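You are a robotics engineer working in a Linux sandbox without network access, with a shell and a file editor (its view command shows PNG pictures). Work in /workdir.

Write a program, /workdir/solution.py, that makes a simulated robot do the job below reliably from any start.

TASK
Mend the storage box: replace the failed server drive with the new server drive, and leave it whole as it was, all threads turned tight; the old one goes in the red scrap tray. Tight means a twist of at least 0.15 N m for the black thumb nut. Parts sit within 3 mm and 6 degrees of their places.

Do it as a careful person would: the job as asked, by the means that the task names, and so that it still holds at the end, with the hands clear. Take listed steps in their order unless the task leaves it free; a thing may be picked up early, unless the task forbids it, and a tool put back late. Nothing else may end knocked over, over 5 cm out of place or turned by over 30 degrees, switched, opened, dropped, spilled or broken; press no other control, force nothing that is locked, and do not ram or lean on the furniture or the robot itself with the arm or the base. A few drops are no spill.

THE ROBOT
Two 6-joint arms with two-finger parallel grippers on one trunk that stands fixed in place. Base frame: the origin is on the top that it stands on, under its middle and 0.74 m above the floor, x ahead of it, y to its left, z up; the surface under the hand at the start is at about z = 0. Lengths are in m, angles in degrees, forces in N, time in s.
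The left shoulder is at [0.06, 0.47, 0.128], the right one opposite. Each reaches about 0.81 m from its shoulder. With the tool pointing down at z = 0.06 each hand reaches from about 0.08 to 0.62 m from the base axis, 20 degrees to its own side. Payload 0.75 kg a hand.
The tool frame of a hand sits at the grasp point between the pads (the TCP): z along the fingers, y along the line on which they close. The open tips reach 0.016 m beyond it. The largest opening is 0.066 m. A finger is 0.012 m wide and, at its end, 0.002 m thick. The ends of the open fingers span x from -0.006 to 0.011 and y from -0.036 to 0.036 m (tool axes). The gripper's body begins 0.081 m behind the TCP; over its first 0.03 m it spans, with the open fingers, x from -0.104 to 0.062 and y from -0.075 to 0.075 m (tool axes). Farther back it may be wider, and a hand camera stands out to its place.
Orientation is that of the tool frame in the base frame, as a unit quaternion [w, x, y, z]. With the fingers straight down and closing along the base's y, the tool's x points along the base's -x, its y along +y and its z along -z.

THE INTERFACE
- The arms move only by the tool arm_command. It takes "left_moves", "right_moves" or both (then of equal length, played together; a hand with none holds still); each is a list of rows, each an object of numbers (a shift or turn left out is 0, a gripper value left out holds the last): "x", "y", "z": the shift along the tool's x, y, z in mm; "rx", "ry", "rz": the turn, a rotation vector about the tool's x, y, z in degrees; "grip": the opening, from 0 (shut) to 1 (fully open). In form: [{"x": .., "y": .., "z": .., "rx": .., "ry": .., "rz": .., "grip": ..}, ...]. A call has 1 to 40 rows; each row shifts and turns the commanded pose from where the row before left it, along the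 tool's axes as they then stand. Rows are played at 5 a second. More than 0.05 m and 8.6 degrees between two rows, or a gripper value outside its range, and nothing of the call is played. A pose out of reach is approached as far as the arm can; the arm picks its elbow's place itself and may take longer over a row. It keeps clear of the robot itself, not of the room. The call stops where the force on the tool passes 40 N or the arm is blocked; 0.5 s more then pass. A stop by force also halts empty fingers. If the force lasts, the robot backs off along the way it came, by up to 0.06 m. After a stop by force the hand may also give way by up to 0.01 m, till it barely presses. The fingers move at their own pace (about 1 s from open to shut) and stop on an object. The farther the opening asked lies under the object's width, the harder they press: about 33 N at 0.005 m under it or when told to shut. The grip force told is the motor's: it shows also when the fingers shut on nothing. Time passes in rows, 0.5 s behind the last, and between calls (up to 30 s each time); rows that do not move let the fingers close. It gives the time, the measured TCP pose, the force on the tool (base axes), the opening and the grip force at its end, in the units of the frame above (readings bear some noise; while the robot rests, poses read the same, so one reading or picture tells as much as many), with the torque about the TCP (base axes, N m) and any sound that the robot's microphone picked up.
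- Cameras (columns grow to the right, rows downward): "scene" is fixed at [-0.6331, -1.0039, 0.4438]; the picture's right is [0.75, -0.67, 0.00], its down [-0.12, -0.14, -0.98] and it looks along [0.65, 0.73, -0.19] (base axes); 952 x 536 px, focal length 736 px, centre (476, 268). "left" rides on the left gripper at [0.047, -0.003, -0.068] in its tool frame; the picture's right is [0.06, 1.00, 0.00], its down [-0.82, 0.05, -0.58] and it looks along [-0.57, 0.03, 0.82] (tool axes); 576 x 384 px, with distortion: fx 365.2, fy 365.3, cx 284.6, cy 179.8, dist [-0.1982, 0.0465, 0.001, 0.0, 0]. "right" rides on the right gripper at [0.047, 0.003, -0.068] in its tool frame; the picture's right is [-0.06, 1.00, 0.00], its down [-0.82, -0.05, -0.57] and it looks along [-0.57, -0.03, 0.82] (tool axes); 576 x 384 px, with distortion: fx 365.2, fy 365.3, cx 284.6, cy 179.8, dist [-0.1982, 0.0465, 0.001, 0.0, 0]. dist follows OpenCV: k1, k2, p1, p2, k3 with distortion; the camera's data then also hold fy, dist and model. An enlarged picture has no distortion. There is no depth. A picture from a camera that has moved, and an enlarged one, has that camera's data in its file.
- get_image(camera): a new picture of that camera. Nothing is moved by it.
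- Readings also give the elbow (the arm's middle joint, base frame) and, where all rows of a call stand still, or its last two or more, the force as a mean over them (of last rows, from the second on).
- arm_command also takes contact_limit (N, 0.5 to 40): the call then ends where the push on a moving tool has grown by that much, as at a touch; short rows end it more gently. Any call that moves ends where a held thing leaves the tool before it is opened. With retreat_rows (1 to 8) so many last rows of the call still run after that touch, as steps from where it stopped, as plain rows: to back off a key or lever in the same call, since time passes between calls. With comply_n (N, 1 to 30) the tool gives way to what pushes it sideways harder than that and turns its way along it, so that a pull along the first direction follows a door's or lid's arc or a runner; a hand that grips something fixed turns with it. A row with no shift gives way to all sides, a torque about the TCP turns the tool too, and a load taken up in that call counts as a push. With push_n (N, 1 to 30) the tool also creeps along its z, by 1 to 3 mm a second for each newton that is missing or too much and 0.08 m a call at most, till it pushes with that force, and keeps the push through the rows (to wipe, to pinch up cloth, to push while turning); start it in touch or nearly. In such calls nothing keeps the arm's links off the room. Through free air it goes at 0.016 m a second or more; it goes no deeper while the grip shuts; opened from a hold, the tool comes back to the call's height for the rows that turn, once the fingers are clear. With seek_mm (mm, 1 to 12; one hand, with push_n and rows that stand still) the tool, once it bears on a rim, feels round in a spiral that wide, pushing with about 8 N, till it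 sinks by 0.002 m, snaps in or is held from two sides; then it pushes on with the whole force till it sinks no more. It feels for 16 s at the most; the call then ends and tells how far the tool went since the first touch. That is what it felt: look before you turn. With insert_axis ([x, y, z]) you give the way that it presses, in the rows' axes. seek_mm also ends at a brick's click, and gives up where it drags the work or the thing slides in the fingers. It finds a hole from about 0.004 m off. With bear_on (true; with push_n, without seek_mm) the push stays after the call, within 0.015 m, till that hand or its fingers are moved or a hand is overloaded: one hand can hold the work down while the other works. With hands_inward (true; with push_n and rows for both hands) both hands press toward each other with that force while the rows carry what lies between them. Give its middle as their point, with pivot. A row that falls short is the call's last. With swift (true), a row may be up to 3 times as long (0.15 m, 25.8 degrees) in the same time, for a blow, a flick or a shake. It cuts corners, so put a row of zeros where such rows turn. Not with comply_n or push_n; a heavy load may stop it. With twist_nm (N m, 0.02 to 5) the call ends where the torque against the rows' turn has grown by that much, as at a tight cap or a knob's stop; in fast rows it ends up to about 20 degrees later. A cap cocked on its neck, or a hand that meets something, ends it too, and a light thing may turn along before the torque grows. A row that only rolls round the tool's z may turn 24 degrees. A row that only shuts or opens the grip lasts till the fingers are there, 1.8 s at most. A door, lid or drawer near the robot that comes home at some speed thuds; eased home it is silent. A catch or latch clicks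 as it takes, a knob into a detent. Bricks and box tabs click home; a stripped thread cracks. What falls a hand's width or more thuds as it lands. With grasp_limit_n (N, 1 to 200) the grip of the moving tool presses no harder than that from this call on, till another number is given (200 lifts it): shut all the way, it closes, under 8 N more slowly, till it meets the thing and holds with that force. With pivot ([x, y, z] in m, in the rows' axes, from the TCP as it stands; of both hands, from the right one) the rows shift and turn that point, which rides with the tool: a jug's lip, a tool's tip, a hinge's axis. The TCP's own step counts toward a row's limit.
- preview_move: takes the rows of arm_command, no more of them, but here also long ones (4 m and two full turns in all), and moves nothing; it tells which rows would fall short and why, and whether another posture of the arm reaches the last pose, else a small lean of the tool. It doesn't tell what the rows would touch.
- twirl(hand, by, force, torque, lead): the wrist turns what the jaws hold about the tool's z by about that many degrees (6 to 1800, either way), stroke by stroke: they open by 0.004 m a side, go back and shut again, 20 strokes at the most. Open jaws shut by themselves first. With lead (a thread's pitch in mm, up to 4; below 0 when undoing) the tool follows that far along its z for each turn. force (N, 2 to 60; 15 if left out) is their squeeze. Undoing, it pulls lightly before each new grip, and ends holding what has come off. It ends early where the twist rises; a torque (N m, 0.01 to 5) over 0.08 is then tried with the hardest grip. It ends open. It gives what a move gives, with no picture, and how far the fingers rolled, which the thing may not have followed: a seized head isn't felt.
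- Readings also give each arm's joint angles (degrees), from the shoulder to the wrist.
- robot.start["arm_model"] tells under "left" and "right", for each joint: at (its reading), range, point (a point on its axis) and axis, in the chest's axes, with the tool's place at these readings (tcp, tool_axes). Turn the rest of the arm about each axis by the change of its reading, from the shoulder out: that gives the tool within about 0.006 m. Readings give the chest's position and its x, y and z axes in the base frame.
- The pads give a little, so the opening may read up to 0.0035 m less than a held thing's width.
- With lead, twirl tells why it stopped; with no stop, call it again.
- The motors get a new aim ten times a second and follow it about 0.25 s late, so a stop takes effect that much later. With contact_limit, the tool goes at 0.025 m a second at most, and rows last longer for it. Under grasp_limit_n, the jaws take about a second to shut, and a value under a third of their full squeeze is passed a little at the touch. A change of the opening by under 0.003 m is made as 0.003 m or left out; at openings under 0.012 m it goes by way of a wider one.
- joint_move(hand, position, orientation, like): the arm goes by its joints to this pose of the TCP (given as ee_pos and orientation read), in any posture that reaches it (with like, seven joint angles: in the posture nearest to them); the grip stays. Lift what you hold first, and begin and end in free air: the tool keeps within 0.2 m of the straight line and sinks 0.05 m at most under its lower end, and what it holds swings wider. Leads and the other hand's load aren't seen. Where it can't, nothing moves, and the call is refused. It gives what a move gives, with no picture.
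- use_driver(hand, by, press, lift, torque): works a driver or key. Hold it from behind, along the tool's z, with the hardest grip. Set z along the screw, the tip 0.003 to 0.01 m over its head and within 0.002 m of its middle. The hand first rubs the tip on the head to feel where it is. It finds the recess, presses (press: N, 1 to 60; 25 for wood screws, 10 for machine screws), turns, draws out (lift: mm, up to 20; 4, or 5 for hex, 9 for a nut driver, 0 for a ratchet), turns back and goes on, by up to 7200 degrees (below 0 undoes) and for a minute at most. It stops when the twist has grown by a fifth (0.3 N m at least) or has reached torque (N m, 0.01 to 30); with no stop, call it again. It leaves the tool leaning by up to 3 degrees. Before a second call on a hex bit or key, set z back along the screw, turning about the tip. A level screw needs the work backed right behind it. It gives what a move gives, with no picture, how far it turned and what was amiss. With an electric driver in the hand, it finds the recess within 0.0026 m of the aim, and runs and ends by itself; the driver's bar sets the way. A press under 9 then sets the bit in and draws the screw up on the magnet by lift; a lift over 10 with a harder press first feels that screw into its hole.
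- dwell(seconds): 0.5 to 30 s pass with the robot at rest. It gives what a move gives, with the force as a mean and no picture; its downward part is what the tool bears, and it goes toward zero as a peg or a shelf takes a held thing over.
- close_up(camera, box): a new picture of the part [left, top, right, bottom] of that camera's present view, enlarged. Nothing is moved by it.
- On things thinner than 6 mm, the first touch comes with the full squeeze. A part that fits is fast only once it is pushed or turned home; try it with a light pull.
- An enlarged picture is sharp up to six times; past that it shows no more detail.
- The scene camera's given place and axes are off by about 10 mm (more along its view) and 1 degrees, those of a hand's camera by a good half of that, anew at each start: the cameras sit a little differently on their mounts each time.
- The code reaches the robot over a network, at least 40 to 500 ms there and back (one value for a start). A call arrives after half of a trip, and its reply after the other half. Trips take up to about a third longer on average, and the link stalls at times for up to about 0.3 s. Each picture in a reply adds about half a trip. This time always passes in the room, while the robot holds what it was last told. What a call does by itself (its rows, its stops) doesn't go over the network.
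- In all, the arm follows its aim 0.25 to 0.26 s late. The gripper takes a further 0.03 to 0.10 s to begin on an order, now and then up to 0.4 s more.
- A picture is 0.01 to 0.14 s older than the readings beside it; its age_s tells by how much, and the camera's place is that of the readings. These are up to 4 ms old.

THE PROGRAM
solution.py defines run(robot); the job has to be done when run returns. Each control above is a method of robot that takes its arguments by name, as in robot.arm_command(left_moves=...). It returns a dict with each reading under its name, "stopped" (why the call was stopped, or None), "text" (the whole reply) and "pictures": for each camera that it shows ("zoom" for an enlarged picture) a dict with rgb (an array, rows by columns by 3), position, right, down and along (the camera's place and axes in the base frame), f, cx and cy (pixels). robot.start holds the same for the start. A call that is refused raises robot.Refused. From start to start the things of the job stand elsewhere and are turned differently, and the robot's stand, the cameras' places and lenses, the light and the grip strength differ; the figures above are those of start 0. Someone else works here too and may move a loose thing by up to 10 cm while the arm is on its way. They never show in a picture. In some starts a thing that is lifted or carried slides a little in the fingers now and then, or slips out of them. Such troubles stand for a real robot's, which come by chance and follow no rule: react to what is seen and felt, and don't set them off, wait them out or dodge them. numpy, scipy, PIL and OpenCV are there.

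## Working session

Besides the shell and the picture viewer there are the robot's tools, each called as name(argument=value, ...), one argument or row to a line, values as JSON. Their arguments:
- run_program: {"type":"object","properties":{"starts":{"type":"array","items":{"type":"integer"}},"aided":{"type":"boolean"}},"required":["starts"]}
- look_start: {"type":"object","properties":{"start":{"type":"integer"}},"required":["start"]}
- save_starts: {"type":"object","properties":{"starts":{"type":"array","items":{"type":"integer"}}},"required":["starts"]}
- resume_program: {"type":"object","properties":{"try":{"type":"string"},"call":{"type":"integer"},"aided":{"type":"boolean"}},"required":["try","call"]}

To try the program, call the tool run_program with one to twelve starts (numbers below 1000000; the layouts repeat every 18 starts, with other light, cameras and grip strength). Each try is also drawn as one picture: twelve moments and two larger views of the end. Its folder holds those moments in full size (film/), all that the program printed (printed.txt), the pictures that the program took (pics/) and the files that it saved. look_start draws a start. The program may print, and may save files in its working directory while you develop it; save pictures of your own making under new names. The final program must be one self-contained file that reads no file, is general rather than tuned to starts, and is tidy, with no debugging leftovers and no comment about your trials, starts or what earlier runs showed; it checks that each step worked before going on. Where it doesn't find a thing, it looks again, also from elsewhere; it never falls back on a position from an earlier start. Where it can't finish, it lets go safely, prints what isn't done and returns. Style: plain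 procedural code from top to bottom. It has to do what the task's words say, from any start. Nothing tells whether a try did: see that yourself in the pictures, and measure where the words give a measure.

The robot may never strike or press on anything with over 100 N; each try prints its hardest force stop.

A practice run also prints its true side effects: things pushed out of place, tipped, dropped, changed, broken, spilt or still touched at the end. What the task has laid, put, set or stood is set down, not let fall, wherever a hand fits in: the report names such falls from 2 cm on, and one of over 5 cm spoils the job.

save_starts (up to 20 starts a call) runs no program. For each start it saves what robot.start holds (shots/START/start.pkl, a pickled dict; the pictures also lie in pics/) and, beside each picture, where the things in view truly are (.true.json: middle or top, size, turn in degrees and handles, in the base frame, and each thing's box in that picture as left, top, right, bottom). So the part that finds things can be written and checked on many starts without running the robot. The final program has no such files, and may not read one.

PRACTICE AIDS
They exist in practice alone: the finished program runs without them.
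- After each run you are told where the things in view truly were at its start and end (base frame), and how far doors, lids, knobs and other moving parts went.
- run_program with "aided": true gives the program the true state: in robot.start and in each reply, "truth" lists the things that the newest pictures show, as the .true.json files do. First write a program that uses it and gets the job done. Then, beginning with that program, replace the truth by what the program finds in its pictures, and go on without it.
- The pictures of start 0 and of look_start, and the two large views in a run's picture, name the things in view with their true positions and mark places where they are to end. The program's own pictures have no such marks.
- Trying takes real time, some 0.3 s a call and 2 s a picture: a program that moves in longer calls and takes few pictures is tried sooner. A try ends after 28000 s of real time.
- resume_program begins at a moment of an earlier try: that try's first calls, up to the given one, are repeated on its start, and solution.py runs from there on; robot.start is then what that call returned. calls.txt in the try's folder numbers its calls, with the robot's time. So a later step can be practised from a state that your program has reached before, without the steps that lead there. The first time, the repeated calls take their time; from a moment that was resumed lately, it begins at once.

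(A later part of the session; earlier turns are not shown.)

```bash
cd /workdir/dev; cat p5_move.py p6_find.py
```

```text
# ---------------------------------------------------------------- moving the arms
# A joint only follows once its aim leads it by its dead band. For each arm the program keeps the joint
# readings q, the lead that the aim has at present, and the bands, which it learns on the way.

def read_pose(reply, hand):
    w, x, y, z = reply[hand + "_orientation"]
    return frame(reply[hand + "_ee_pos"], Rotation.from_quat([x, y, z, w]).as_matrix())


def note_joints(hand, q):
    """Each joint that has moved takes up its slack anew."""
    travel = np.abs(q - S[hand].get("q", q))
    moved = S["block"][hand + " slack"][travel > 0.12]
    S["P"][moved], S["P"][:, moved], S["x"][moved] = 0, 0, 0
    loosen(hand + " slack", SLACK * (travel > 0.12))
    loosen(hand + " offset", 0.06 * SLACK * np.sqrt(travel.max()))
    S[hand]["q"] = q


def take_reply(reply):
    """Note the readings of a reply; the rounded joint angles are refined with the tool's pose."""
    S["reply"] = reply
    for hand in SIDE:
        q = np.delete(np.array(reply[hand + "_joint angles"], float), 2)
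        J = joint_jacobian(hand, q)
        note_joints(hand, q + np.linalg.solve(J.T @ J + 2 * np.eye(6), J.T @ gap(read_pose(reply, hand), forward(hand, q))))
        S[hand]["width"] = reply[hand + "_gripper_width"]
    return reply


def begin(robot):
    S.clear()
    S.update(robot=robot, x=np.zeros(0), P=np.zeros((0, 0)), block={}, parts={}, heard="", seat=dict(SEAT))
    for hand in SIDE:
        pic = robot.start["pictures"][hand]
        axes = Rotation.from_matrix(np.array([pic["right"], pic["down"], pic["along"]]).T).as_matrix()
        S[hand] = {"mount": inv(read_pose(robot.start, hand)) @ frame(pic["position"], axes), "lead": np.zeros(6),
                   "band": np.array([0.33, 0.5, 0.42, 0.18, 0.1, 0.36]), "doubt": np.array([np.diag([0.16, 0.01])] * 6)}
        add_block(hand + " offset", [1, 0.6, 0.8, 2.2, 2.2, 3])
        add_block(hand + " slack", SLACK)
        add_block(hand + " sag", [0, 0.2, 0.4, 0, 0.2, 0], [0, 0.1, 0.4, 0, 0.1, 0])
        add_block(hand + " camera", [2, 2, 5.5, 0.6, 0.6, 0.6])
    take_reply(robot.start)


def readings_for(hand, T):
    """The joint readings at which the tool truly stands at T."""
    q = inverse(hand, T)
    return q - joint_error(hand, q)


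def margin(hand, T):
    """By how many degrees a pose keeps off the nearest limit of a joint."""
    q = readings_for(hand, T)
    return min((q - JOINT_LOW).min(), (JOINT_HIGH - q).min())


def leaning_on(hand, force):
    """The lead of the joints that makes the tool push with a force."""
    return joint_jacobian(hand, S[hand]["q"])[:3].T @ force * (0.18 / np.pi) / STIFFNESS


def rows_through(hand, aims):
    poses = [forward(hand, q) for q in aims]
    return [dict(zip(("x", "y", "z", "rx", "ry", "rz"), offset(A, B).tolist())) for A, B in zip(poses, poses[1:])]


def command(hand, rows, free=True, **options):
    """Send rows to an arm; tells whether they were stopped, which is a trouble if the way was meant to be free."""
    stopped = take_reply(S["robot"].arm_command(**{hand + "_moves": rows}, **options))["stopped"]
    S["heard"] += S["reply"]["text"].partition("heard:")[2].partition("\n")[0]
    for arm in (S["left"], S["right"]) if stopped else ():
        arm["lead"] = np.zeros(6)
        arm["doubt"][:, 0, 0] += 0.1
    for name in riders(hand):
        if abs(S[hand]["width"] - GRIP[name]["width"]) > 0.005:
            hand_to(name, None, [10, 10, 10, 5, 5, 5])
            raise Trouble("the %s has slipped out of the fingers" % name)
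    if stopped and free:
        raise Trouble("the %s arm was stopped: %s" % (hand, stopped))
    return bool(stopped)


def play(hand, path, opening=None, free=True, **options):
    """Run through a list of joint readings, leading each joint by its band; tells why it stopped, if it did."""
    arm = S[hand]
    aims, goal, way = [arm["q"] + arm["lead"]], arm["q"], np.zeros(6)
    for q in path:
        moves = np.abs(q - goal) > 0.03
        way, goal = np.where(moves, np.sign(q - goal), way), np.where(moves, q, goal)
        aims.append(goal + arm["band"] * way)
    aims += [aims[-1], goal]
    rows = rows_through(hand, aims)
    if opening is not None:
        rows[0]["grip"] = opening / FULL_OPENING
    distance = np.abs(goal - arm["q"]).max()
    if command(hand, rows, free, **options):
        return S["reply"]["stopped"]
    arm["lead"] = goal - arm["q"]
    for j in range(6) if free else ():
        doubt = arm["doubt"][j]
        doubt += np.diag([0.001 + (0.015 * distance)**2, 0.00002 + (0.001 * distance)**2])
        if way[j]:
            sense = np.array([1, way[j]])
            gain = doubt @ sense / (sense @ doubt @ sense + 0.14**2)
            doubt -= np.outer(gain, sense @ doubt)
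            bias, wider = gain * (goal[j] - arm["q"][j])
            arm["lead"][j] -= bias
            arm["band"][j] = np.clip(arm["band"][j] + wider, 0.03, 1.2)
    return None


def line(hand, T, step=20.0, **options):
    """Move the tool along a straight line, step millimetres a row."""
    A = where(hand)
    way = gap(T, A)
    n = int(np.clip(np.ceil(max(np.linalg.norm(way[:3]) / step, np.linalg.norm(way[3:]) / 6)), 1, 35))
    shares = np.arange(1, n + 1) / n
    if n > 1:
        shares = np.r_[0.3 / n, shares[:-1], 1 - 0.3 / n, 1]
    return play(hand, [readings_for(hand, between(A, T, s)) for s in shares], **options)


def swing(hand, poses, opening=None):
    """Move through free air by the joints, from pose to pose."""
    knots = [S[hand]["q"]] + [readings_for(hand, T) for T in poses]
    fine = np.vstack([np.linspace(a, b, 20) for a, b in zip(knots, knots[1:])])
    steps = [np.linalg.norm(gap(forward(hand, a), forward(hand, b)).reshape(2, 3), axis=1) for a, b in zip(fine, fine[1:])]
    rows = np.r_[0, np.cumsum((np.array(steps) / [28, 6.5]).max(1))]
    n = int(rows[-1]) + 2
    path = np.array([np.interp(np.r_[0.3, np.arange(1, n), n - 0.3, n] / n * rows[-1], rows, joint) for joint in fine.T]).T
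    for part in np.array_split(path, len(path) // 36 + 1):
        play(hand, part, opening)


def settle(hand, goal, limits, point=ORIGIN, tries=8):
    """Bring a point of the tool within limits (base axes) of where the tool pose goal() has it."""
    arm = S[hand]
    for attempt in range(tries + 1):
        now = where(hand) @ frame(point)
        miss = gap(goal() @ frame(point), now) / limits
        if np.abs(miss).max() < 1 or attempt == tries:
            return np.abs(miss).max()
        J = joint_jacobian(hand, arm["q"])
        J[:3] += np.cross(np.radians(J[3:].T), (now[:3, 3] - where(hand)[:3, 3]) * 1000).T
        J /= np.asarray(limits, float)[:, None]
        best = (np.inf, None)
        for used in itertools.product((0, 1), repeat=6):
            A = J * used
            step = np.linalg.solve(A.T @ A + 0.05 * np.eye(6), A.T @ miss)
            cost = np.sum((miss - A @ step)**2) + np.sum((0.1 * A)**2)
            if any(used) and cost < best[0]:
                best = (cost, step)
        play(hand, [arm["q"] + best[1] / max(1, np.abs(best[1]).max() / 2.5)])


def set_grip(hand, opening):
    command(hand, [{"grip": opening / FULL_OPENING}])
    return S[hand]["width"]


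def roll(hand, turn, pause=0):
    """Turn the tool about its own axis, clockwise seen from above; gives the twist that it then bears."""
    n = int(np.ceil(abs(turn) / 22))
    command(hand, [{"rz": turn / n}] * n + [{"rz": 0}] * pause)
    return S["reply"][hand + "_torque"][2]


# ---------------------------------------------------------------- finding things by their colours

def colours(pic):
    """Which pixels have which colour; the black fingers give the measure for cast and brightness."""
    if "colours" not in pic:
        smooth = cv2.GaussianBlur(pic["rgb"].astype(np.float32), (0, 0), 1.2)
        r, g, b = cv2.split(np.log((smooth + 6) / (S[pic["hand"]]["black"] + 6)))
        green, warm, bright = g - (r + b) / 2, r - b, np.exp((r + g + b) / 3)
        table = (green > 0.075) & (green < 0.35) & (np.abs(warm + 0.07) < 0.2) & (bright > 1.3)
        plain = (np.abs(warm) < 0.25) & ~table
        pic["colours"] = {"table": table, "dark": plain & (bright < 2.2), "light": plain & (bright > 2.6),
                          "red": (r - g > 0.4) & (g - b < 0.25), "orange": (r - g > 0.2) & (g - b > 0.25),
                          "blue": warm < -0.35}
    return pic["colours"]


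def count_colour(pics, points, colour):
    """For each point, how many pictures show it and how many of them show the colour there."""
    views, votes = np.zeros(points.shape[:-1], np.float32), np.zeros(points.shape[:-1], np.float32)
    for pic in pics:
        u, seen = in_view(pic, apply(pic["eye"], points))
        views += seen
        votes += seen & colours(pic)[colour][u[..., 1].round().astype(int), u[..., 0].round().astype(int)]
    return views, votes


def level(z, cell):
    x, y = np.meshgrid(np.arange(AREA[0, 0], AREA[1, 0], cell), np.arange(AREA[0, 1], AREA[1, 1], cell))
    return np.dstack([x, y, np.full(x.shape, z)])


def patches(solids):
    """The coloured patches that solids show from above: colour, height, and points with weights for and against."""
    corners = np.vstack([bounds(solid) for solid in solids])
    x, y = np.meshgrid(*[np.arange(a - 0.016, b + 0.016, 0.002) for a, b in zip(corners.min(0)[:2], corners.max(0)[:2])])
    which = cast(solids, np.array([0, 0, 1000.0]), np.c_[x.ravel(), y.ravel(), np.full(x.size, -1000.0)])[1].reshape(x.shape)
    looks = [(solid[2], round(bounds(solid)[1, 2], 3)) for solid in solids]
    found = []
    for colour, z in sorted(set(looks)):
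        own = np.array([look == (colour, z) for look in looks] + [False])[which]
        strange = np.array([look[0] != colour for look in looks] + [True])[which]
        inside, outside = [a & (cv2.dilate(b.astype(np.uint8), np.ones((15, 15))) > 0) for a, b in ((own, strange), (strange, own))]
        if outside.any() and cv2.erode(own.astype(np.uint8), np.ones((2, 2))).sum() > 60:
            use = inside | outside
            found.append((colour, z, np.c_[x[use], y[use]], (inside / inside.sum() - outside / outside.sum())[use]))
    return found


def search(solids, pics, foot, cell=0.004):
    """The likeliest upright poses of the solids, standing at the height foot, each with its worth from 0 to 1."""
    layers = []
    for colour, z, points, weights in patches(solids):
        views, votes = count_colour(pics, level(foot + z, cell), colour)
        layers.append((votes / (views + min(2, len(pics) / 8)), points, weights))
    yaws, ground, worth = np.arange(-180, 0, 4), level(foot, cell), []
    for yaw in yaws:
        product = 1
        for shares, points, weights in layers:
            cells = np.round(points @ rot([0, 0, yaw])[:2, :2].T / cell).astype(int)
            half = np.abs(cells).max()
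            kernel = np.zeros((2 * half + 1, 2 * half + 1), np.float32)
            np.add.at(kernel, (cells[:, 1] + half, cells[:, 0] + half), weights)
            product = product * np.maximum(cv2.filter2D(shares, -1, kernel), 0.02)
        worth.append(product**(1 / len(layers)))
    worth, best = np.array(worth), []
    for _ in range(3):
        k, i, j = np.unravel_index(worth.argmax(), worth.shape)
        best.append((worth[k, i, j], flat(*ground[i, j, :2], yaws[k], foot)))
        alike = np.abs((yaws - yaws[k] + 90) % 180 - 90) < 30
        worth[alike[:, None, None] & (np.linalg.norm(ground - ground[i, j], axis=2) < 0.05)] = 0
    return best


def review(pics, name=None, least=0.7):
    """Go through earlier pictures with what is known now; gives the number of the part's edge points that matched."""
    matched = 0
    for pic in pics:
        note_joints(pic["hand"], pic["q"])
        found = name and see(pic, name, least)
        matched += found["count"] if found else 0
        pic["eye"] = inv(where(pic["hand"] + " camera"))
    take_reply(S["reply"])
    return matched


def shown(pic, name):
    """The share of a part that lies in a picture."""
    return in_view(pic, apply(pic["eye"] @ where(name), lattice(assembly(name), 0.02)))[1].mean()


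def identify(name, pics, feet):
    """Enter a loose part at the pose, out of those that its colours suggest, at which its edges match best."""
    if name not in S["parts"]:
        put(name, flat(9, 9, -90), FIXED)
    start = best = (40, S["x"], S["P"], S["parts"][name])
    last = where(name)
    taken = [where(n)[:3, 3] for n in S["parts"] if n != name and n.split()[0:2].count("drive") + (n in NUTS)]
    poses = sorted((found for foot in feet for found in search(assembly(name), pics, foot)), key=lambda found: -found[0])
    for worth, pose in poses[:5]:
        if worth < max(0.05, 0.5 * poses[0][0]) or any(np.linalg.norm(pose[:3, 3] - place) < 0.015 for place in taken):
            continue
        S["x"], S["P"] = start[1].copy(), start[2].copy()
        put(name, pose @ flat(0, 0, 180 * (pose[:3, 0] @ last[:3, 0] < 0)), [6, 6, 0.5, 0.2, 0.2, 4])
        matched = review(sorted(pics, key=lambda pic: -shown(pic, name)), name)
        if matched > best[0]:
            best = (matched, S["x"], S["P"], S["parts"][name])
    S["x"], S["P"], S["parts"][name] = best[1:]
    review(pics)
    return best is not start


def dark_share(name, side, pics):
    """How much of one of a drive's broad faces looks dark; the label is bright, the back is dark."""
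    face = [[0.008 * side, y, z] for y in np.linspace(-0.02, 0.02, 5) for z in np.linspace(0.06, 0.085, 5)]
    facing = [pic for pic in pics if side * unit(inv(pic["eye"] @ where(name))[:3, 3])[0] > 0.25]
    views, dark = count_colour(facing, apply(where(name), face), "dark")
    return (dark.sum() + 3) / (views.sum() + 5)


def survey_heights(pics, known):
    """The height up to which the room over each cell may be taken: a line of sight to the table proves room free."""
    heights = np.full(level(0, CELL).shape[:2], HIGHEST, np.float32)
    for z in np.linspace(HIGHEST - 0.02, 0, 14):
        views, votes = count_colour(pics, level(z, CELL), "table")
        heights[votes >= np.clip(views / 3, 1, 2)] = z
    heights = cv2.medianBlur(heights, 3)
    for name, rim in known.items():
        covered = stamp(np.zeros_like(heights), MODEL[name], where(name))
        heights[widened(covered, rim) > 0] = 0
    return heights


def stamp(heights, solids, T):
    """Raise a map of heights to the solids."""
    for solid in solids:
        corners = apply(T, list(itertools.product(*bounds(solid).T)))
        cover = np.zeros_like(heights)
        hull = cv2.convexHull(np.round((corners[:, :2] - AREA[0]) / CELL).astype(np.int32))
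        heights = np.maximum(heights, cv2.fillConvexPoly(cover, hull, float(corners[:, 2].max())))
    return heights


def widened(heights, rim):
    size = 2 * round(rim / CELL) + 1
    return cv2.dilate(heights, cv2.getStructuringElement(cv2.MORPH_ELLIPSE, (size, size)))
```

```bash
cd /workdir/dev; cat p7_plan.py p9_job.py devaid.py
```

```text
# ---------------------------------------------------------------- planning ways, views, grasps and free spots

def arm_frames(hand, q):
    """The poses of the tool and of the forearm's end."""
    T = forward(hand, q)
    return T, frame(T[:3, 3] - HAND * T[:3, 2], rot([0, 0, -SIDE[hand] * q[0]]) @ rot([0, q[1] + q[2], 0]))


def terrain(rim, without=(), arm=None):
    """The heights of all that stands on the table, and of an arm that is in the way, widened by a rim."""
    heights = S["heights"]
    for name in S["parts"]:
        if name not in without:
            heights = stamp(heights, MODEL[name], where(name))
    if arm:
        for solids, T in zip((GRIPPER, FOREARM_SHAPE), arm_frames(arm, inverse(arm, where(arm)))):
            heights = stamp(heights, solids, T)
    return widened(heights, rim)


def under(heights, points):
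    cells = np.clip(np.round((points[:, :2] - AREA[0]) / CELL).astype(int), 0, np.array(heights.shape[::-1]) - 1)
    return heights[cells[:, 1], cells[:, 0]]


def room(hand, q, heights, load=GRIPPER_POINTS):
    """By how much each point of the forearm, and each given point of the tool, clears the heights."""
    tool, forearm = arm_frames(hand, q)
    points = np.vstack([apply(tool, load), apply(forearm, FOREARM_POINTS)])
    return points[:, 2] - under(heights, points)


def lifted(hand, T, height):
    """The pose raised toward a height, as far as the arm reaches."""
    rises = np.arange(height - T[2, 3], 0, -0.005)
    return next((raised(T, rise) for rise in rises if margin(hand, raised(T, rise)) > 0), T)


def route(hand, goal):
    """Four poses, from over the start to over the goal, through which the arm can swing freely; None if there are none."""
    heights = terrain(0.02, riders(hand), OTHER[hand])
    load = np.vstack([GRIPPER_POINTS] + [apply(inv(where(hand)) @ where(n), lattice(MODEL[n], 0.025)) for n in riders(hand)])
    levels = np.arange(0.13 + load[:, 2].max(), 0.42, 0.02)
    ends = [[inverse(hand, lifted(hand, T, height)) for T in (where(hand), goal)] for height in levels]
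    rng, best = np.random.default_rng(0), (np.inf, 0, np.zeros((2, 3)), [], 0.0)
    for attempt in range(250):
        k, detours = attempt, best[2]
        if attempt >= len(levels):
            k = np.clip(best[1] + rng.integers(-1, 2), 0, len(levels) - 1)
            detours = detours + rng.normal(size=(2, 3)) * [0.03, 0.03, 20] * rng.random() * 2
        way = list(np.linspace(*ends[k], 4))
        for i, (x, y, turn) in enumerate(detours, 1):
            T = forward(hand, way[i])
            T = frame([x, y, max(levels[k] - T[2, 3], 0)]) @ T @ flat(0, 0, turn)
            way[i] = np.clip(inverse(hand, T), JOINT_LOW + 6, JOINT_HIGH - 6)
        free = np.array([room(hand, q, heights, load) for a, b in zip(way, way[1:]) for q in np.linspace(a, b, 10)])
        lack = np.maximum(0.02 - free, 0).sum()
        if lack < best[0]:
            best = (lack, k, detours, way, free.min())
        if lack == 0 or attempt > 40 and best[4] > 0:
            return [forward(hand, q) for q in best[3]]
    return None


def travel(hand, goal, opening=None):
    """Go up, over all that is in the way, and down to a pose in free air."""
    step = gap(goal, where(hand))
    if np.linalg.norm(step[:2]) < 15 and np.linalg.norm(step[3:]) < 10:
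        return line(hand, goal, opening=opening)
    poses = route(hand, goal)
    if not poses:
        raise Trouble("the %s arm has no free way" % hand)
    if poses[0][2, 3] - where(hand)[2, 3] > 0.003:
        line(hand, poses[0])
    swing(hand, poses[1:], opening)
    if poses[-1][2, 3] - goal[2, 3] > 0.003:
        line(hand, goal)
    if np.linalg.norm(gap(where(hand), goal)[:3]) > 20:
        raise Trouble("the %s arm falls short" % hand)


def upright(hand, place, turn):
    """The tool straight down at a place, with the wrist turned so far from its middle."""
    out = np.asarray(place) - shoulder(hand)
    return downward(place, np.degrees(np.arctan2(out[1], out[0])) + turn)


def rest_pose(hand):
    return upright(hand, [0.26, 0.46 * SIDE[hand], 0.32], 0)


def park(hand):
    if np.linalg.norm(gap(where(hand), rest_pose(hand))[:3]) > 30:
        travel(hand, rest_pose(hand), FULL_OPENING)


def viewpoints(hand, target, distance, leans):
    """The poses in free air from which a hand's camera looks at a point."""
    heights, poses = terrain(0.04, arm=OTHER[hand]), []
    for yaw, lean, farther in itertools.product(range(0, 360, 20), leans, (0, 0.07)):
        T = downward(ORIGIN, yaw, lean)
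        T[:3, 3] = target - apply(T @ S[hand]["mount"], np.array([0, -0.17, 1]) * (distance + farther))
        if margin(hand, T) > 3 and room(hand, inverse(hand, T), heights).min() > 0.03 and T[2, 3] > 0.15:
            poses.append(T)
    return poses


def edges_from(hand, T, name):
    """How many edge points of a part the hand's camera would show from a tool pose."""
    eye = inv(T @ S[hand]["mount"])
    return visible_edges(S[hand]["lens"], assembly(name), eye @ where(name), surroundings(hand, eye, name))[3].sum()


def holds(name):
    """The ways to hold a part, as tool poses in its frame, each with its lean."""
    grip = GRIP[name]
    return [(downward([0, 0, grip["height"]], turn, lean), lean) for lean in grip["leans"] for turn in grip["turns"]]


def obstacles(name):
    """What the gripper has to clear at a part: where that stands on the table, and where it sits in the box."""
    maps = terrain(0.012, [name]), terrain(0.012, [name, "chassis"] + riders("chassis"))
    return [np.where(heights > 0, heights, -1) for heights in maps]


def ease(hand, name, pose, hold, maps, lift=0.04):
    """How easily a hand holds a part at a pose and lifts it from there, up to 15; at 0 it only just can."""
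    T, in_box = pose @ hold, abs(pose[2, 3] - 0.002) > 0.01
    reach = min(margin(hand, T), margin(hand, raised(T, GRIP[name]["lift"] if in_box else lift)), 15)
    return reach if reach < 0 else min(reach, 1000 * room(hand, inverse(hand, T), maps[int(in_box)]).min())


def bare_places(hand, name):
    """The places on the table that a hand reaches, the handiest first, and a map of how much bare table is round each."""
    space = cv2.distanceTransform((terrain(0, [name]) == 0).astype(np.uint8), cv2.DIST_L2, 5) * CELL
    places = level(0, 0.02).reshape(-1, 3)
    reach = np.linalg.norm(places[:, :2] - shoulder(hand)[:2], axis=1)
    effort = np.linalg.norm(places - where("chassis")[:3, 3], axis=1) + 2 * np.maximum(reach - 0.46, 0)
    effort += 4 * np.minimum(under(space, places), 0.11)  # small parts go into niches
    good = (reach > 0.26) & (reach < 0.56) & (places[:, 0] > 0.05) & (under(space, places) > 0.025)
    return places[good][np.argsort(effort[good])], space


def choose_grasp(name, pose, goals=()):
    """The best hand and hold for taking a part from a pose to one of the goals, with that goal; None if there is none."""
    maps, best = obstacles(name), (-np.inf, None)
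    for hand in SIDE:
        elbow_room = np.log(1 + len(bare_places(hand, name)[0])) if name in ON_RODS else 0
        for hold, lean in holds(name):
            start = ease(hand, name, pose, hold, maps)
            for goal in (goals or [pose]) if start > 1 else ():
                least = min(start, ease(hand, name, goal, hold, maps))
                worth = least - 0.25 * abs(lean) - np.linalg.norm(pose[:3, 3] - shoulder(hand)) + 3 * elbow_room
                if least > 1 and worth > best[0]:
                    best = (worth, (hand, hold, goal))
    return best[1]


def free_spot(hand, name, goals=()):
    """A pose on the bare table for a held part; with goals, one from which the other hand can take it to one of them."""
    hold, maps, corners = inv(where(name)) @ where(hand), obstacles(name), lattice(MODEL[name], 0.02)
    places, space = bare_places(hand, name)
    other, barred = OTHER[hand], []
    for rim, least in ((0.05, 10), (0.035, 6), (0.02, 2)):
        onward = [way for way, _ in holds(name) if any(ease(other, name, goal, way, maps) > least for goal in goals)]
        for place, yaw in itertools.product(places[under(space, places) > rim], range(0, 360, 30)):
            pose = flat(*place[:2], yaw)
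            if (under(space, apply(pose, corners)).min() > rim and ease(hand, name, pose, hold, maps, 0.12) > least
                    and (not goals or any(ease(other, name, pose, way, maps, 0.08) > least for way in onward))
                    and all(np.linalg.norm(gap(pose, tried) / [80, 80, 80, 45, 45, 45]) > 1 for tried in barred)):
                if route(hand, raised(pose, 0.04) @ hold):
                    return pose
                barred.append(pose)
    raise Trouble("there is no free spot for the " + name)


def get_ready():
    """Raise the hands, and learn how each camera sees its own fingers."""
    for hand in SIDE:
        line(hand, raised(where(hand), max(0.32 - where(hand)[2, 3], 0.005)))
        swing(hand, [rest_pose(hand)])
        for opening in (0.03, FULL_OPENING):
            set_grip(hand, opening)
            pic = picture(hand)
            see_fingers(pic)
        if pic["rgb"].mean((0, 1)).max() < 15:
            raise Trouble("the %s camera shows nothing" % hand)
        S[hand]["lens"] = dict(pic, hidden=finger_mask(pic, pic["eye"] @ where(hand), FULL_OPENING))
        S[hand]["black"] = np.median(pic["rgb"][S[hand]["lens"]["hidden"] > 0], 0).astype(np.float32)


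def find_things():
    """Find the box, the tray and the new drive, and map what else stands on the table."""
    put("chassis", flat(9, 9, -90), FIXED)
    for name in ("hood",) + NUTS:
        put(name, SEAT[name], SEATED, "chassis")
    pics, missing = [], {"chassis": 0, "tray": 0, "new drive": 0.004}
    for shift in (0, 0.04, -0.04):
        pics += survey(shift)
        missing = {name: foot for name, foot in missing.items() if not identify(name, pics, (foot,))}
        if not missing:
            break
    else:
        raise Trouble("can't find: " + ", ".join(missing))
    put("holder", raised(where("new drive"), -0.004), FIXED)
    S["heights"] = survey_heights(pics, {"chassis": 0.04, "tray": 0.02, "holder": 0.03})
    for hand in nearer_hands("new drive") * 2:
        label = dark_share("new drive", -1, pics) - dark_share("new drive", 1, pics)
        if abs(label) > 0.25:
            break
        pics += look_at(hand, "new drive", pics, 20)
    put("new drive", where("new drive") @ flat(0, 0, 180 * (label < 0)), [3, 3, 0.5, 0.5, 0.5, 2])
    close = []
    for hand in ["left"] * 3 + ["right"] * 3:
        for pic in look_at(hand, "chassis", close):
            see(pic, "chassis", 0.7)
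            close.append(pic)


def uncover(*names):
    for name in names:
        put(name, SEAT[name], SEATED, "chassis")


def free_hands():
    """Set down whatever a hand still holds, and draw both hands back."""
    for hand in sorted(SIDE, key=lambda hand: len(riders(hand))):
        for name in riders(hand):
            lay_aside(hand, name)
        set_grip(hand, max(S[hand]["width"], 0.03))
        park(hand)


STEPS = [("getting ready", get_ready), ("finding the things", find_things),
         ("undoing the left nut", unscrew, "left nut"), ("undoing the right nut", unscrew, "right nut"),
         ("taking off the hood", take_off, "hood"), ("", uncover, "bridge", "bar", *BAYS),
         ("taking off the fan bridge", take_off, "bridge"), ("taking off the clamp bar", take_off, "bar"),
         ("finding the failed drive", find_failed_drive), ("scrapping the failed drive", scrap_old_drive),
         ("fitting the new drive", fit_new_drive), ("putting on the clamp bar", put_on, "bar"),
         ("putting on the fan bridge", put_on, "bridge"), ("putting on the hood", put_on, "hood"),
         ("tightening the left nut", screw_on, "left nut"), ("tightening the right nut", screw_on, "right nut"),
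         ("drawing back the hands", free_hands)]
np.set_printoptions(precision=1,suppress=True,linewidth=200)
import traceback
DEV=dict(n=0,calls=0,truth={},base='',time=0,depth=0,live=False)
def trace(*a):
    if DEV['live']:
        with open('trace.txt','a') as f: print(' '*DEV['depth']+'',*a,file=f)
    else: print(*a)
class Spy:
    def __init__(s,r): s.r=r; s.start=r.start; s.Refused=r.Refused; note_truth(r.start); DEV['live']=True
    def __getattr__(s,k):
        f=getattr(s.r,k)
        def g(**kw):
            r=f(**kw); DEV['calls']+=1; note_truth(r)
            if 'time' in r:
                DEV['time']=r['time']
                extra=r['text'].split('chest axes')[1].split('\n',1)[1:]
                if r.get('stopped'): trace('[%d STOPPED] %s'%(DEV['calls'],r['stopped']))
                if extra and 'mean' not in extra[0][:40] or extra and 'heard' in extra[0]: trace('[%d %s] %s'%(DEV['calls'],k,extra[0].replace('\n',' | ')[:330]))
            return r
        return g
def note_truth(r):
    if r.get('truth'): DEV['truth']=r['truth']
HEAVY=('robot','reply','heights')
def state(full=False):
    st={k:v for k,v in S.items() if k not in(('robot','reply') if full else HEAVY)}
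    for h in SIDE:
        if h in st and not full: st[h]={k:v for k,v in st[h].items() if k!='lens'}
    return copy.deepcopy(st)
def checkpoint(tag):
    take_reply(S['robot'].dwell(seconds=0.5))
    pickle.dump((state(True),dict(DEV)),open('ck_%d.pkl'%DEV['calls'],'wb')); trace('CHECKPOINT',tag,'call',DEV['calls'],'time',DEV['time'])
def restore(robot,run,call):
    st,dv=pickle.load(open('/workdir/runs/%s/ck_%d.pkl'%(run,call),'rb')); S.clear(); S.update(st); DEV.update(dv); DEV['n']=0; DEV['calls']=call; DEV['depth']=0
    if robot is not None: S['robot']=Spy(robot); take_reply(robot.start)
    else: DEV['live']=False
_picture=picture
def picture(hand,box=None):
    pic=_picture(hand,box); DEV['n']+=1; pic['n']=DEV['n']
    p={k:v for k,v in pic.items() if k not in('rgb','hidden','colours','channels')}; p['png']=cv2.imencode('.png',pic['rgb'])[1]
    pickle.dump((p,state(),DEV['truth']),open('pic%03d.pkl'%DEV['n'],'wb')); return pic
def loadpic(run,n,keep_state=False):
    p,st,tr=pickle.load(open('/workdir/runs/%s/pic%03d.pkl'%(run,n),'rb')); p['rgb']=cv2.imdecode(p.pop('png'),1)
    if not keep_state: S.clear(); S.update(st); DEV['truth']=tr
    p['hidden']=finger_mask(p,inv(where(p['hand']+' camera'))@where(p['hand']),st[p['hand']]['width']); return p
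_match=match
def match(*a):
    DEV['last']=f=_match(*a); return f
_measure=measure
def measure(pic,name,edges_at,centre,least):
    T=inv(where(pic['hand']+' camera'))@where(name); r=_measure(pic,name,edges_at,centre,least); f=DEV['last']
    if f is None: trace('pic',pic.get('n'),name,'no edges')
    else:
        trace('pic',pic.get('n'),pic['hand'][0],name,'%.2f n%d'%(f['score'],f['count']),offset(T,f['pose'],centre),'' if r else 'REJECTED')
        pic.setdefault('fits',{})[name]=f
        if DEV['live']: cv2.imwrite('fit%03d.jpg'%pic['n'],overlay(pic)[:,:,::-1])
    return r
def overlay(pic,sc=1,g=1):
    im=cv2.resize((255*(pic['rgb']/255.)**g).astype(np.uint8),None,fx=sc,fy=sc,interpolation=cv2.INTER_CUBIC)
    for f in pic.get('fits',{}).values():
        for u,ok in zip(f['pixels'],f['good']):
            cv2.circle(im,tuple(int(a) for a in np.round(((u+.5)*sc-.5)*4)),3,(0,255,0) if ok else (255,0,255),-1,cv2.LINE_AA,2)
    return im
def truth(name):
    return [t for t in DEV['truth'] if name in t['name'] and 'centre' in t]
def spread(name):
    k=S['block'][name]; return np.sqrt(S['P'][k,k])
def brief(a):
    if isinstance(a,np.ndarray) and a.shape==(4,4): return '(%.0f %.0f %.0f y%.0f t%.0f)'%(*a[:3,3]*1000,heading(a),np.degrees(np.arccos(min(1,abs(a[2,2])))))
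    if isinstance(a,(str,bool,int,np.bool_)) or a is None: return str(a)
    if isinstance(a,float): return '%.4g'%a
    if isinstance(a,tuple) and len(a)<4: return ' '.join(map(brief,a))
    if isinstance(a,np.ndarray) and a.size<7: return str(a)
    return '.'
def logged(name,after=None):
    f=globals()[name]
    def g(*a,**k):
        if not DEV['live']: return f(*a,**k)
        if not after: trace('>',name,*map(brief,a),'#%d'%DEV['calls'])
        DEV['depth']+=1
        try: r=f(*a,**k)
        finally: DEV['depth']-=1
        if after: trace('=',name,*[brief(x) for x in a[:2]],'->',brief(r),after(*a),'#%d'%DEV['calls'])
        return r
    globals()[name]=g
def feel(h): return 'F%s w%.1f'%(np.array(S['reply'][h+'_contact_force']),S[h]['width']*1000)
for _n in 'locate pick set_down fetch watch reach_for let_go confirm_seat identify survey free_hands start_nut'.split(): logged(_n)
logged('travel',lambda h,T,*a:str(gap(where(h),T)[:3])+' '+feel(h))
logged('line',lambda h,T,*a:str(gap(where(h),T)[:3])+' '+feel(h))
logged('settle',lambda h,G,*a:str(gap(where(h),G())))
logged('feel_about',lambda h,T,*a:str(gap(where(h),T))+' '+feel(h))
logged('comes_off',lambda h:feel(h))
logged('close_on',lambda h,n:feel(h))
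logged('choose_grasp',lambda *a:'')
logged('free_spot',lambda *a:'')
logged('check_hold',lambda n,*a:'off seat '+str(off_seat(n)) if n in S['seat'] else '')
def run_steps(first=0,last=99,tries=1):
    for k,(title,step,*args) in list(enumerate(STEPS))[first:last]:
        trace('==== STEP',k,title,'#%d t%.0f'%(DEV['calls'],DEV['time'])); DEV['step']=k
        for t in range(tries):
            try:
                step(*args); break
            except Trouble as e:
                print('step',k,'TROUBLE',str(e)[:110],'#%d'%DEV['calls']); trace('TROUBLE',e); compare('trouble'); pickle.dump((state(True),dict(DEV)),open('ck_%d.pkl'%DEV['calls'],'wb'))
                if t==tries-1: return
                try: free_hands()
                except Trouble as e: print('free_hands TROUBLE',str(e)[:110]); return
            except Exception:
                print('step',k,traceback.format_exc()[-900:]); return
        if title: checkpoint('after %d'%k); compare('step')
    print('all steps done',DEV['calls'],'calls',DEV['n'],'pics')

TRUE={'chassis':('chassis',.0785),'hood':('hood',.056),'bridge':('bridge',.009),'bar':('clamp bar',.007),'tray':('tray',.0175),'old drive':('failed',.05),'new drive':('new server',.05),'left nut':('thumb',.0075),'right nut':('thumb',.0075)}
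def compare(tag):
    r=S['robot'].get_image(camera='scene'); cv2.imwrite('scene%04d_%s.jpg'%(DEV['calls'],tag),r['pictures']['scene']['rgb'][:,:,::-1]); out=[]
    for n,(key,z) in TRUE.items():
        if n in S['parts'] and truth(key):
            c=apply(where(n),[0,0,z]); t=min(truth(key),key=lambda t:np.linalg.norm(t['centre']-c)); d=(c-t['centre'])*1000
            out.append('%s%s%s'%(n,np.round(d).astype(int),' TILT%d'%t['tilt'] if t['tilt']>3 else '')+(' at %s'%t['centre'] if np.abs(d).max()>14 else ''))
    trace('TRUTH',tag,' '.join(out))
```

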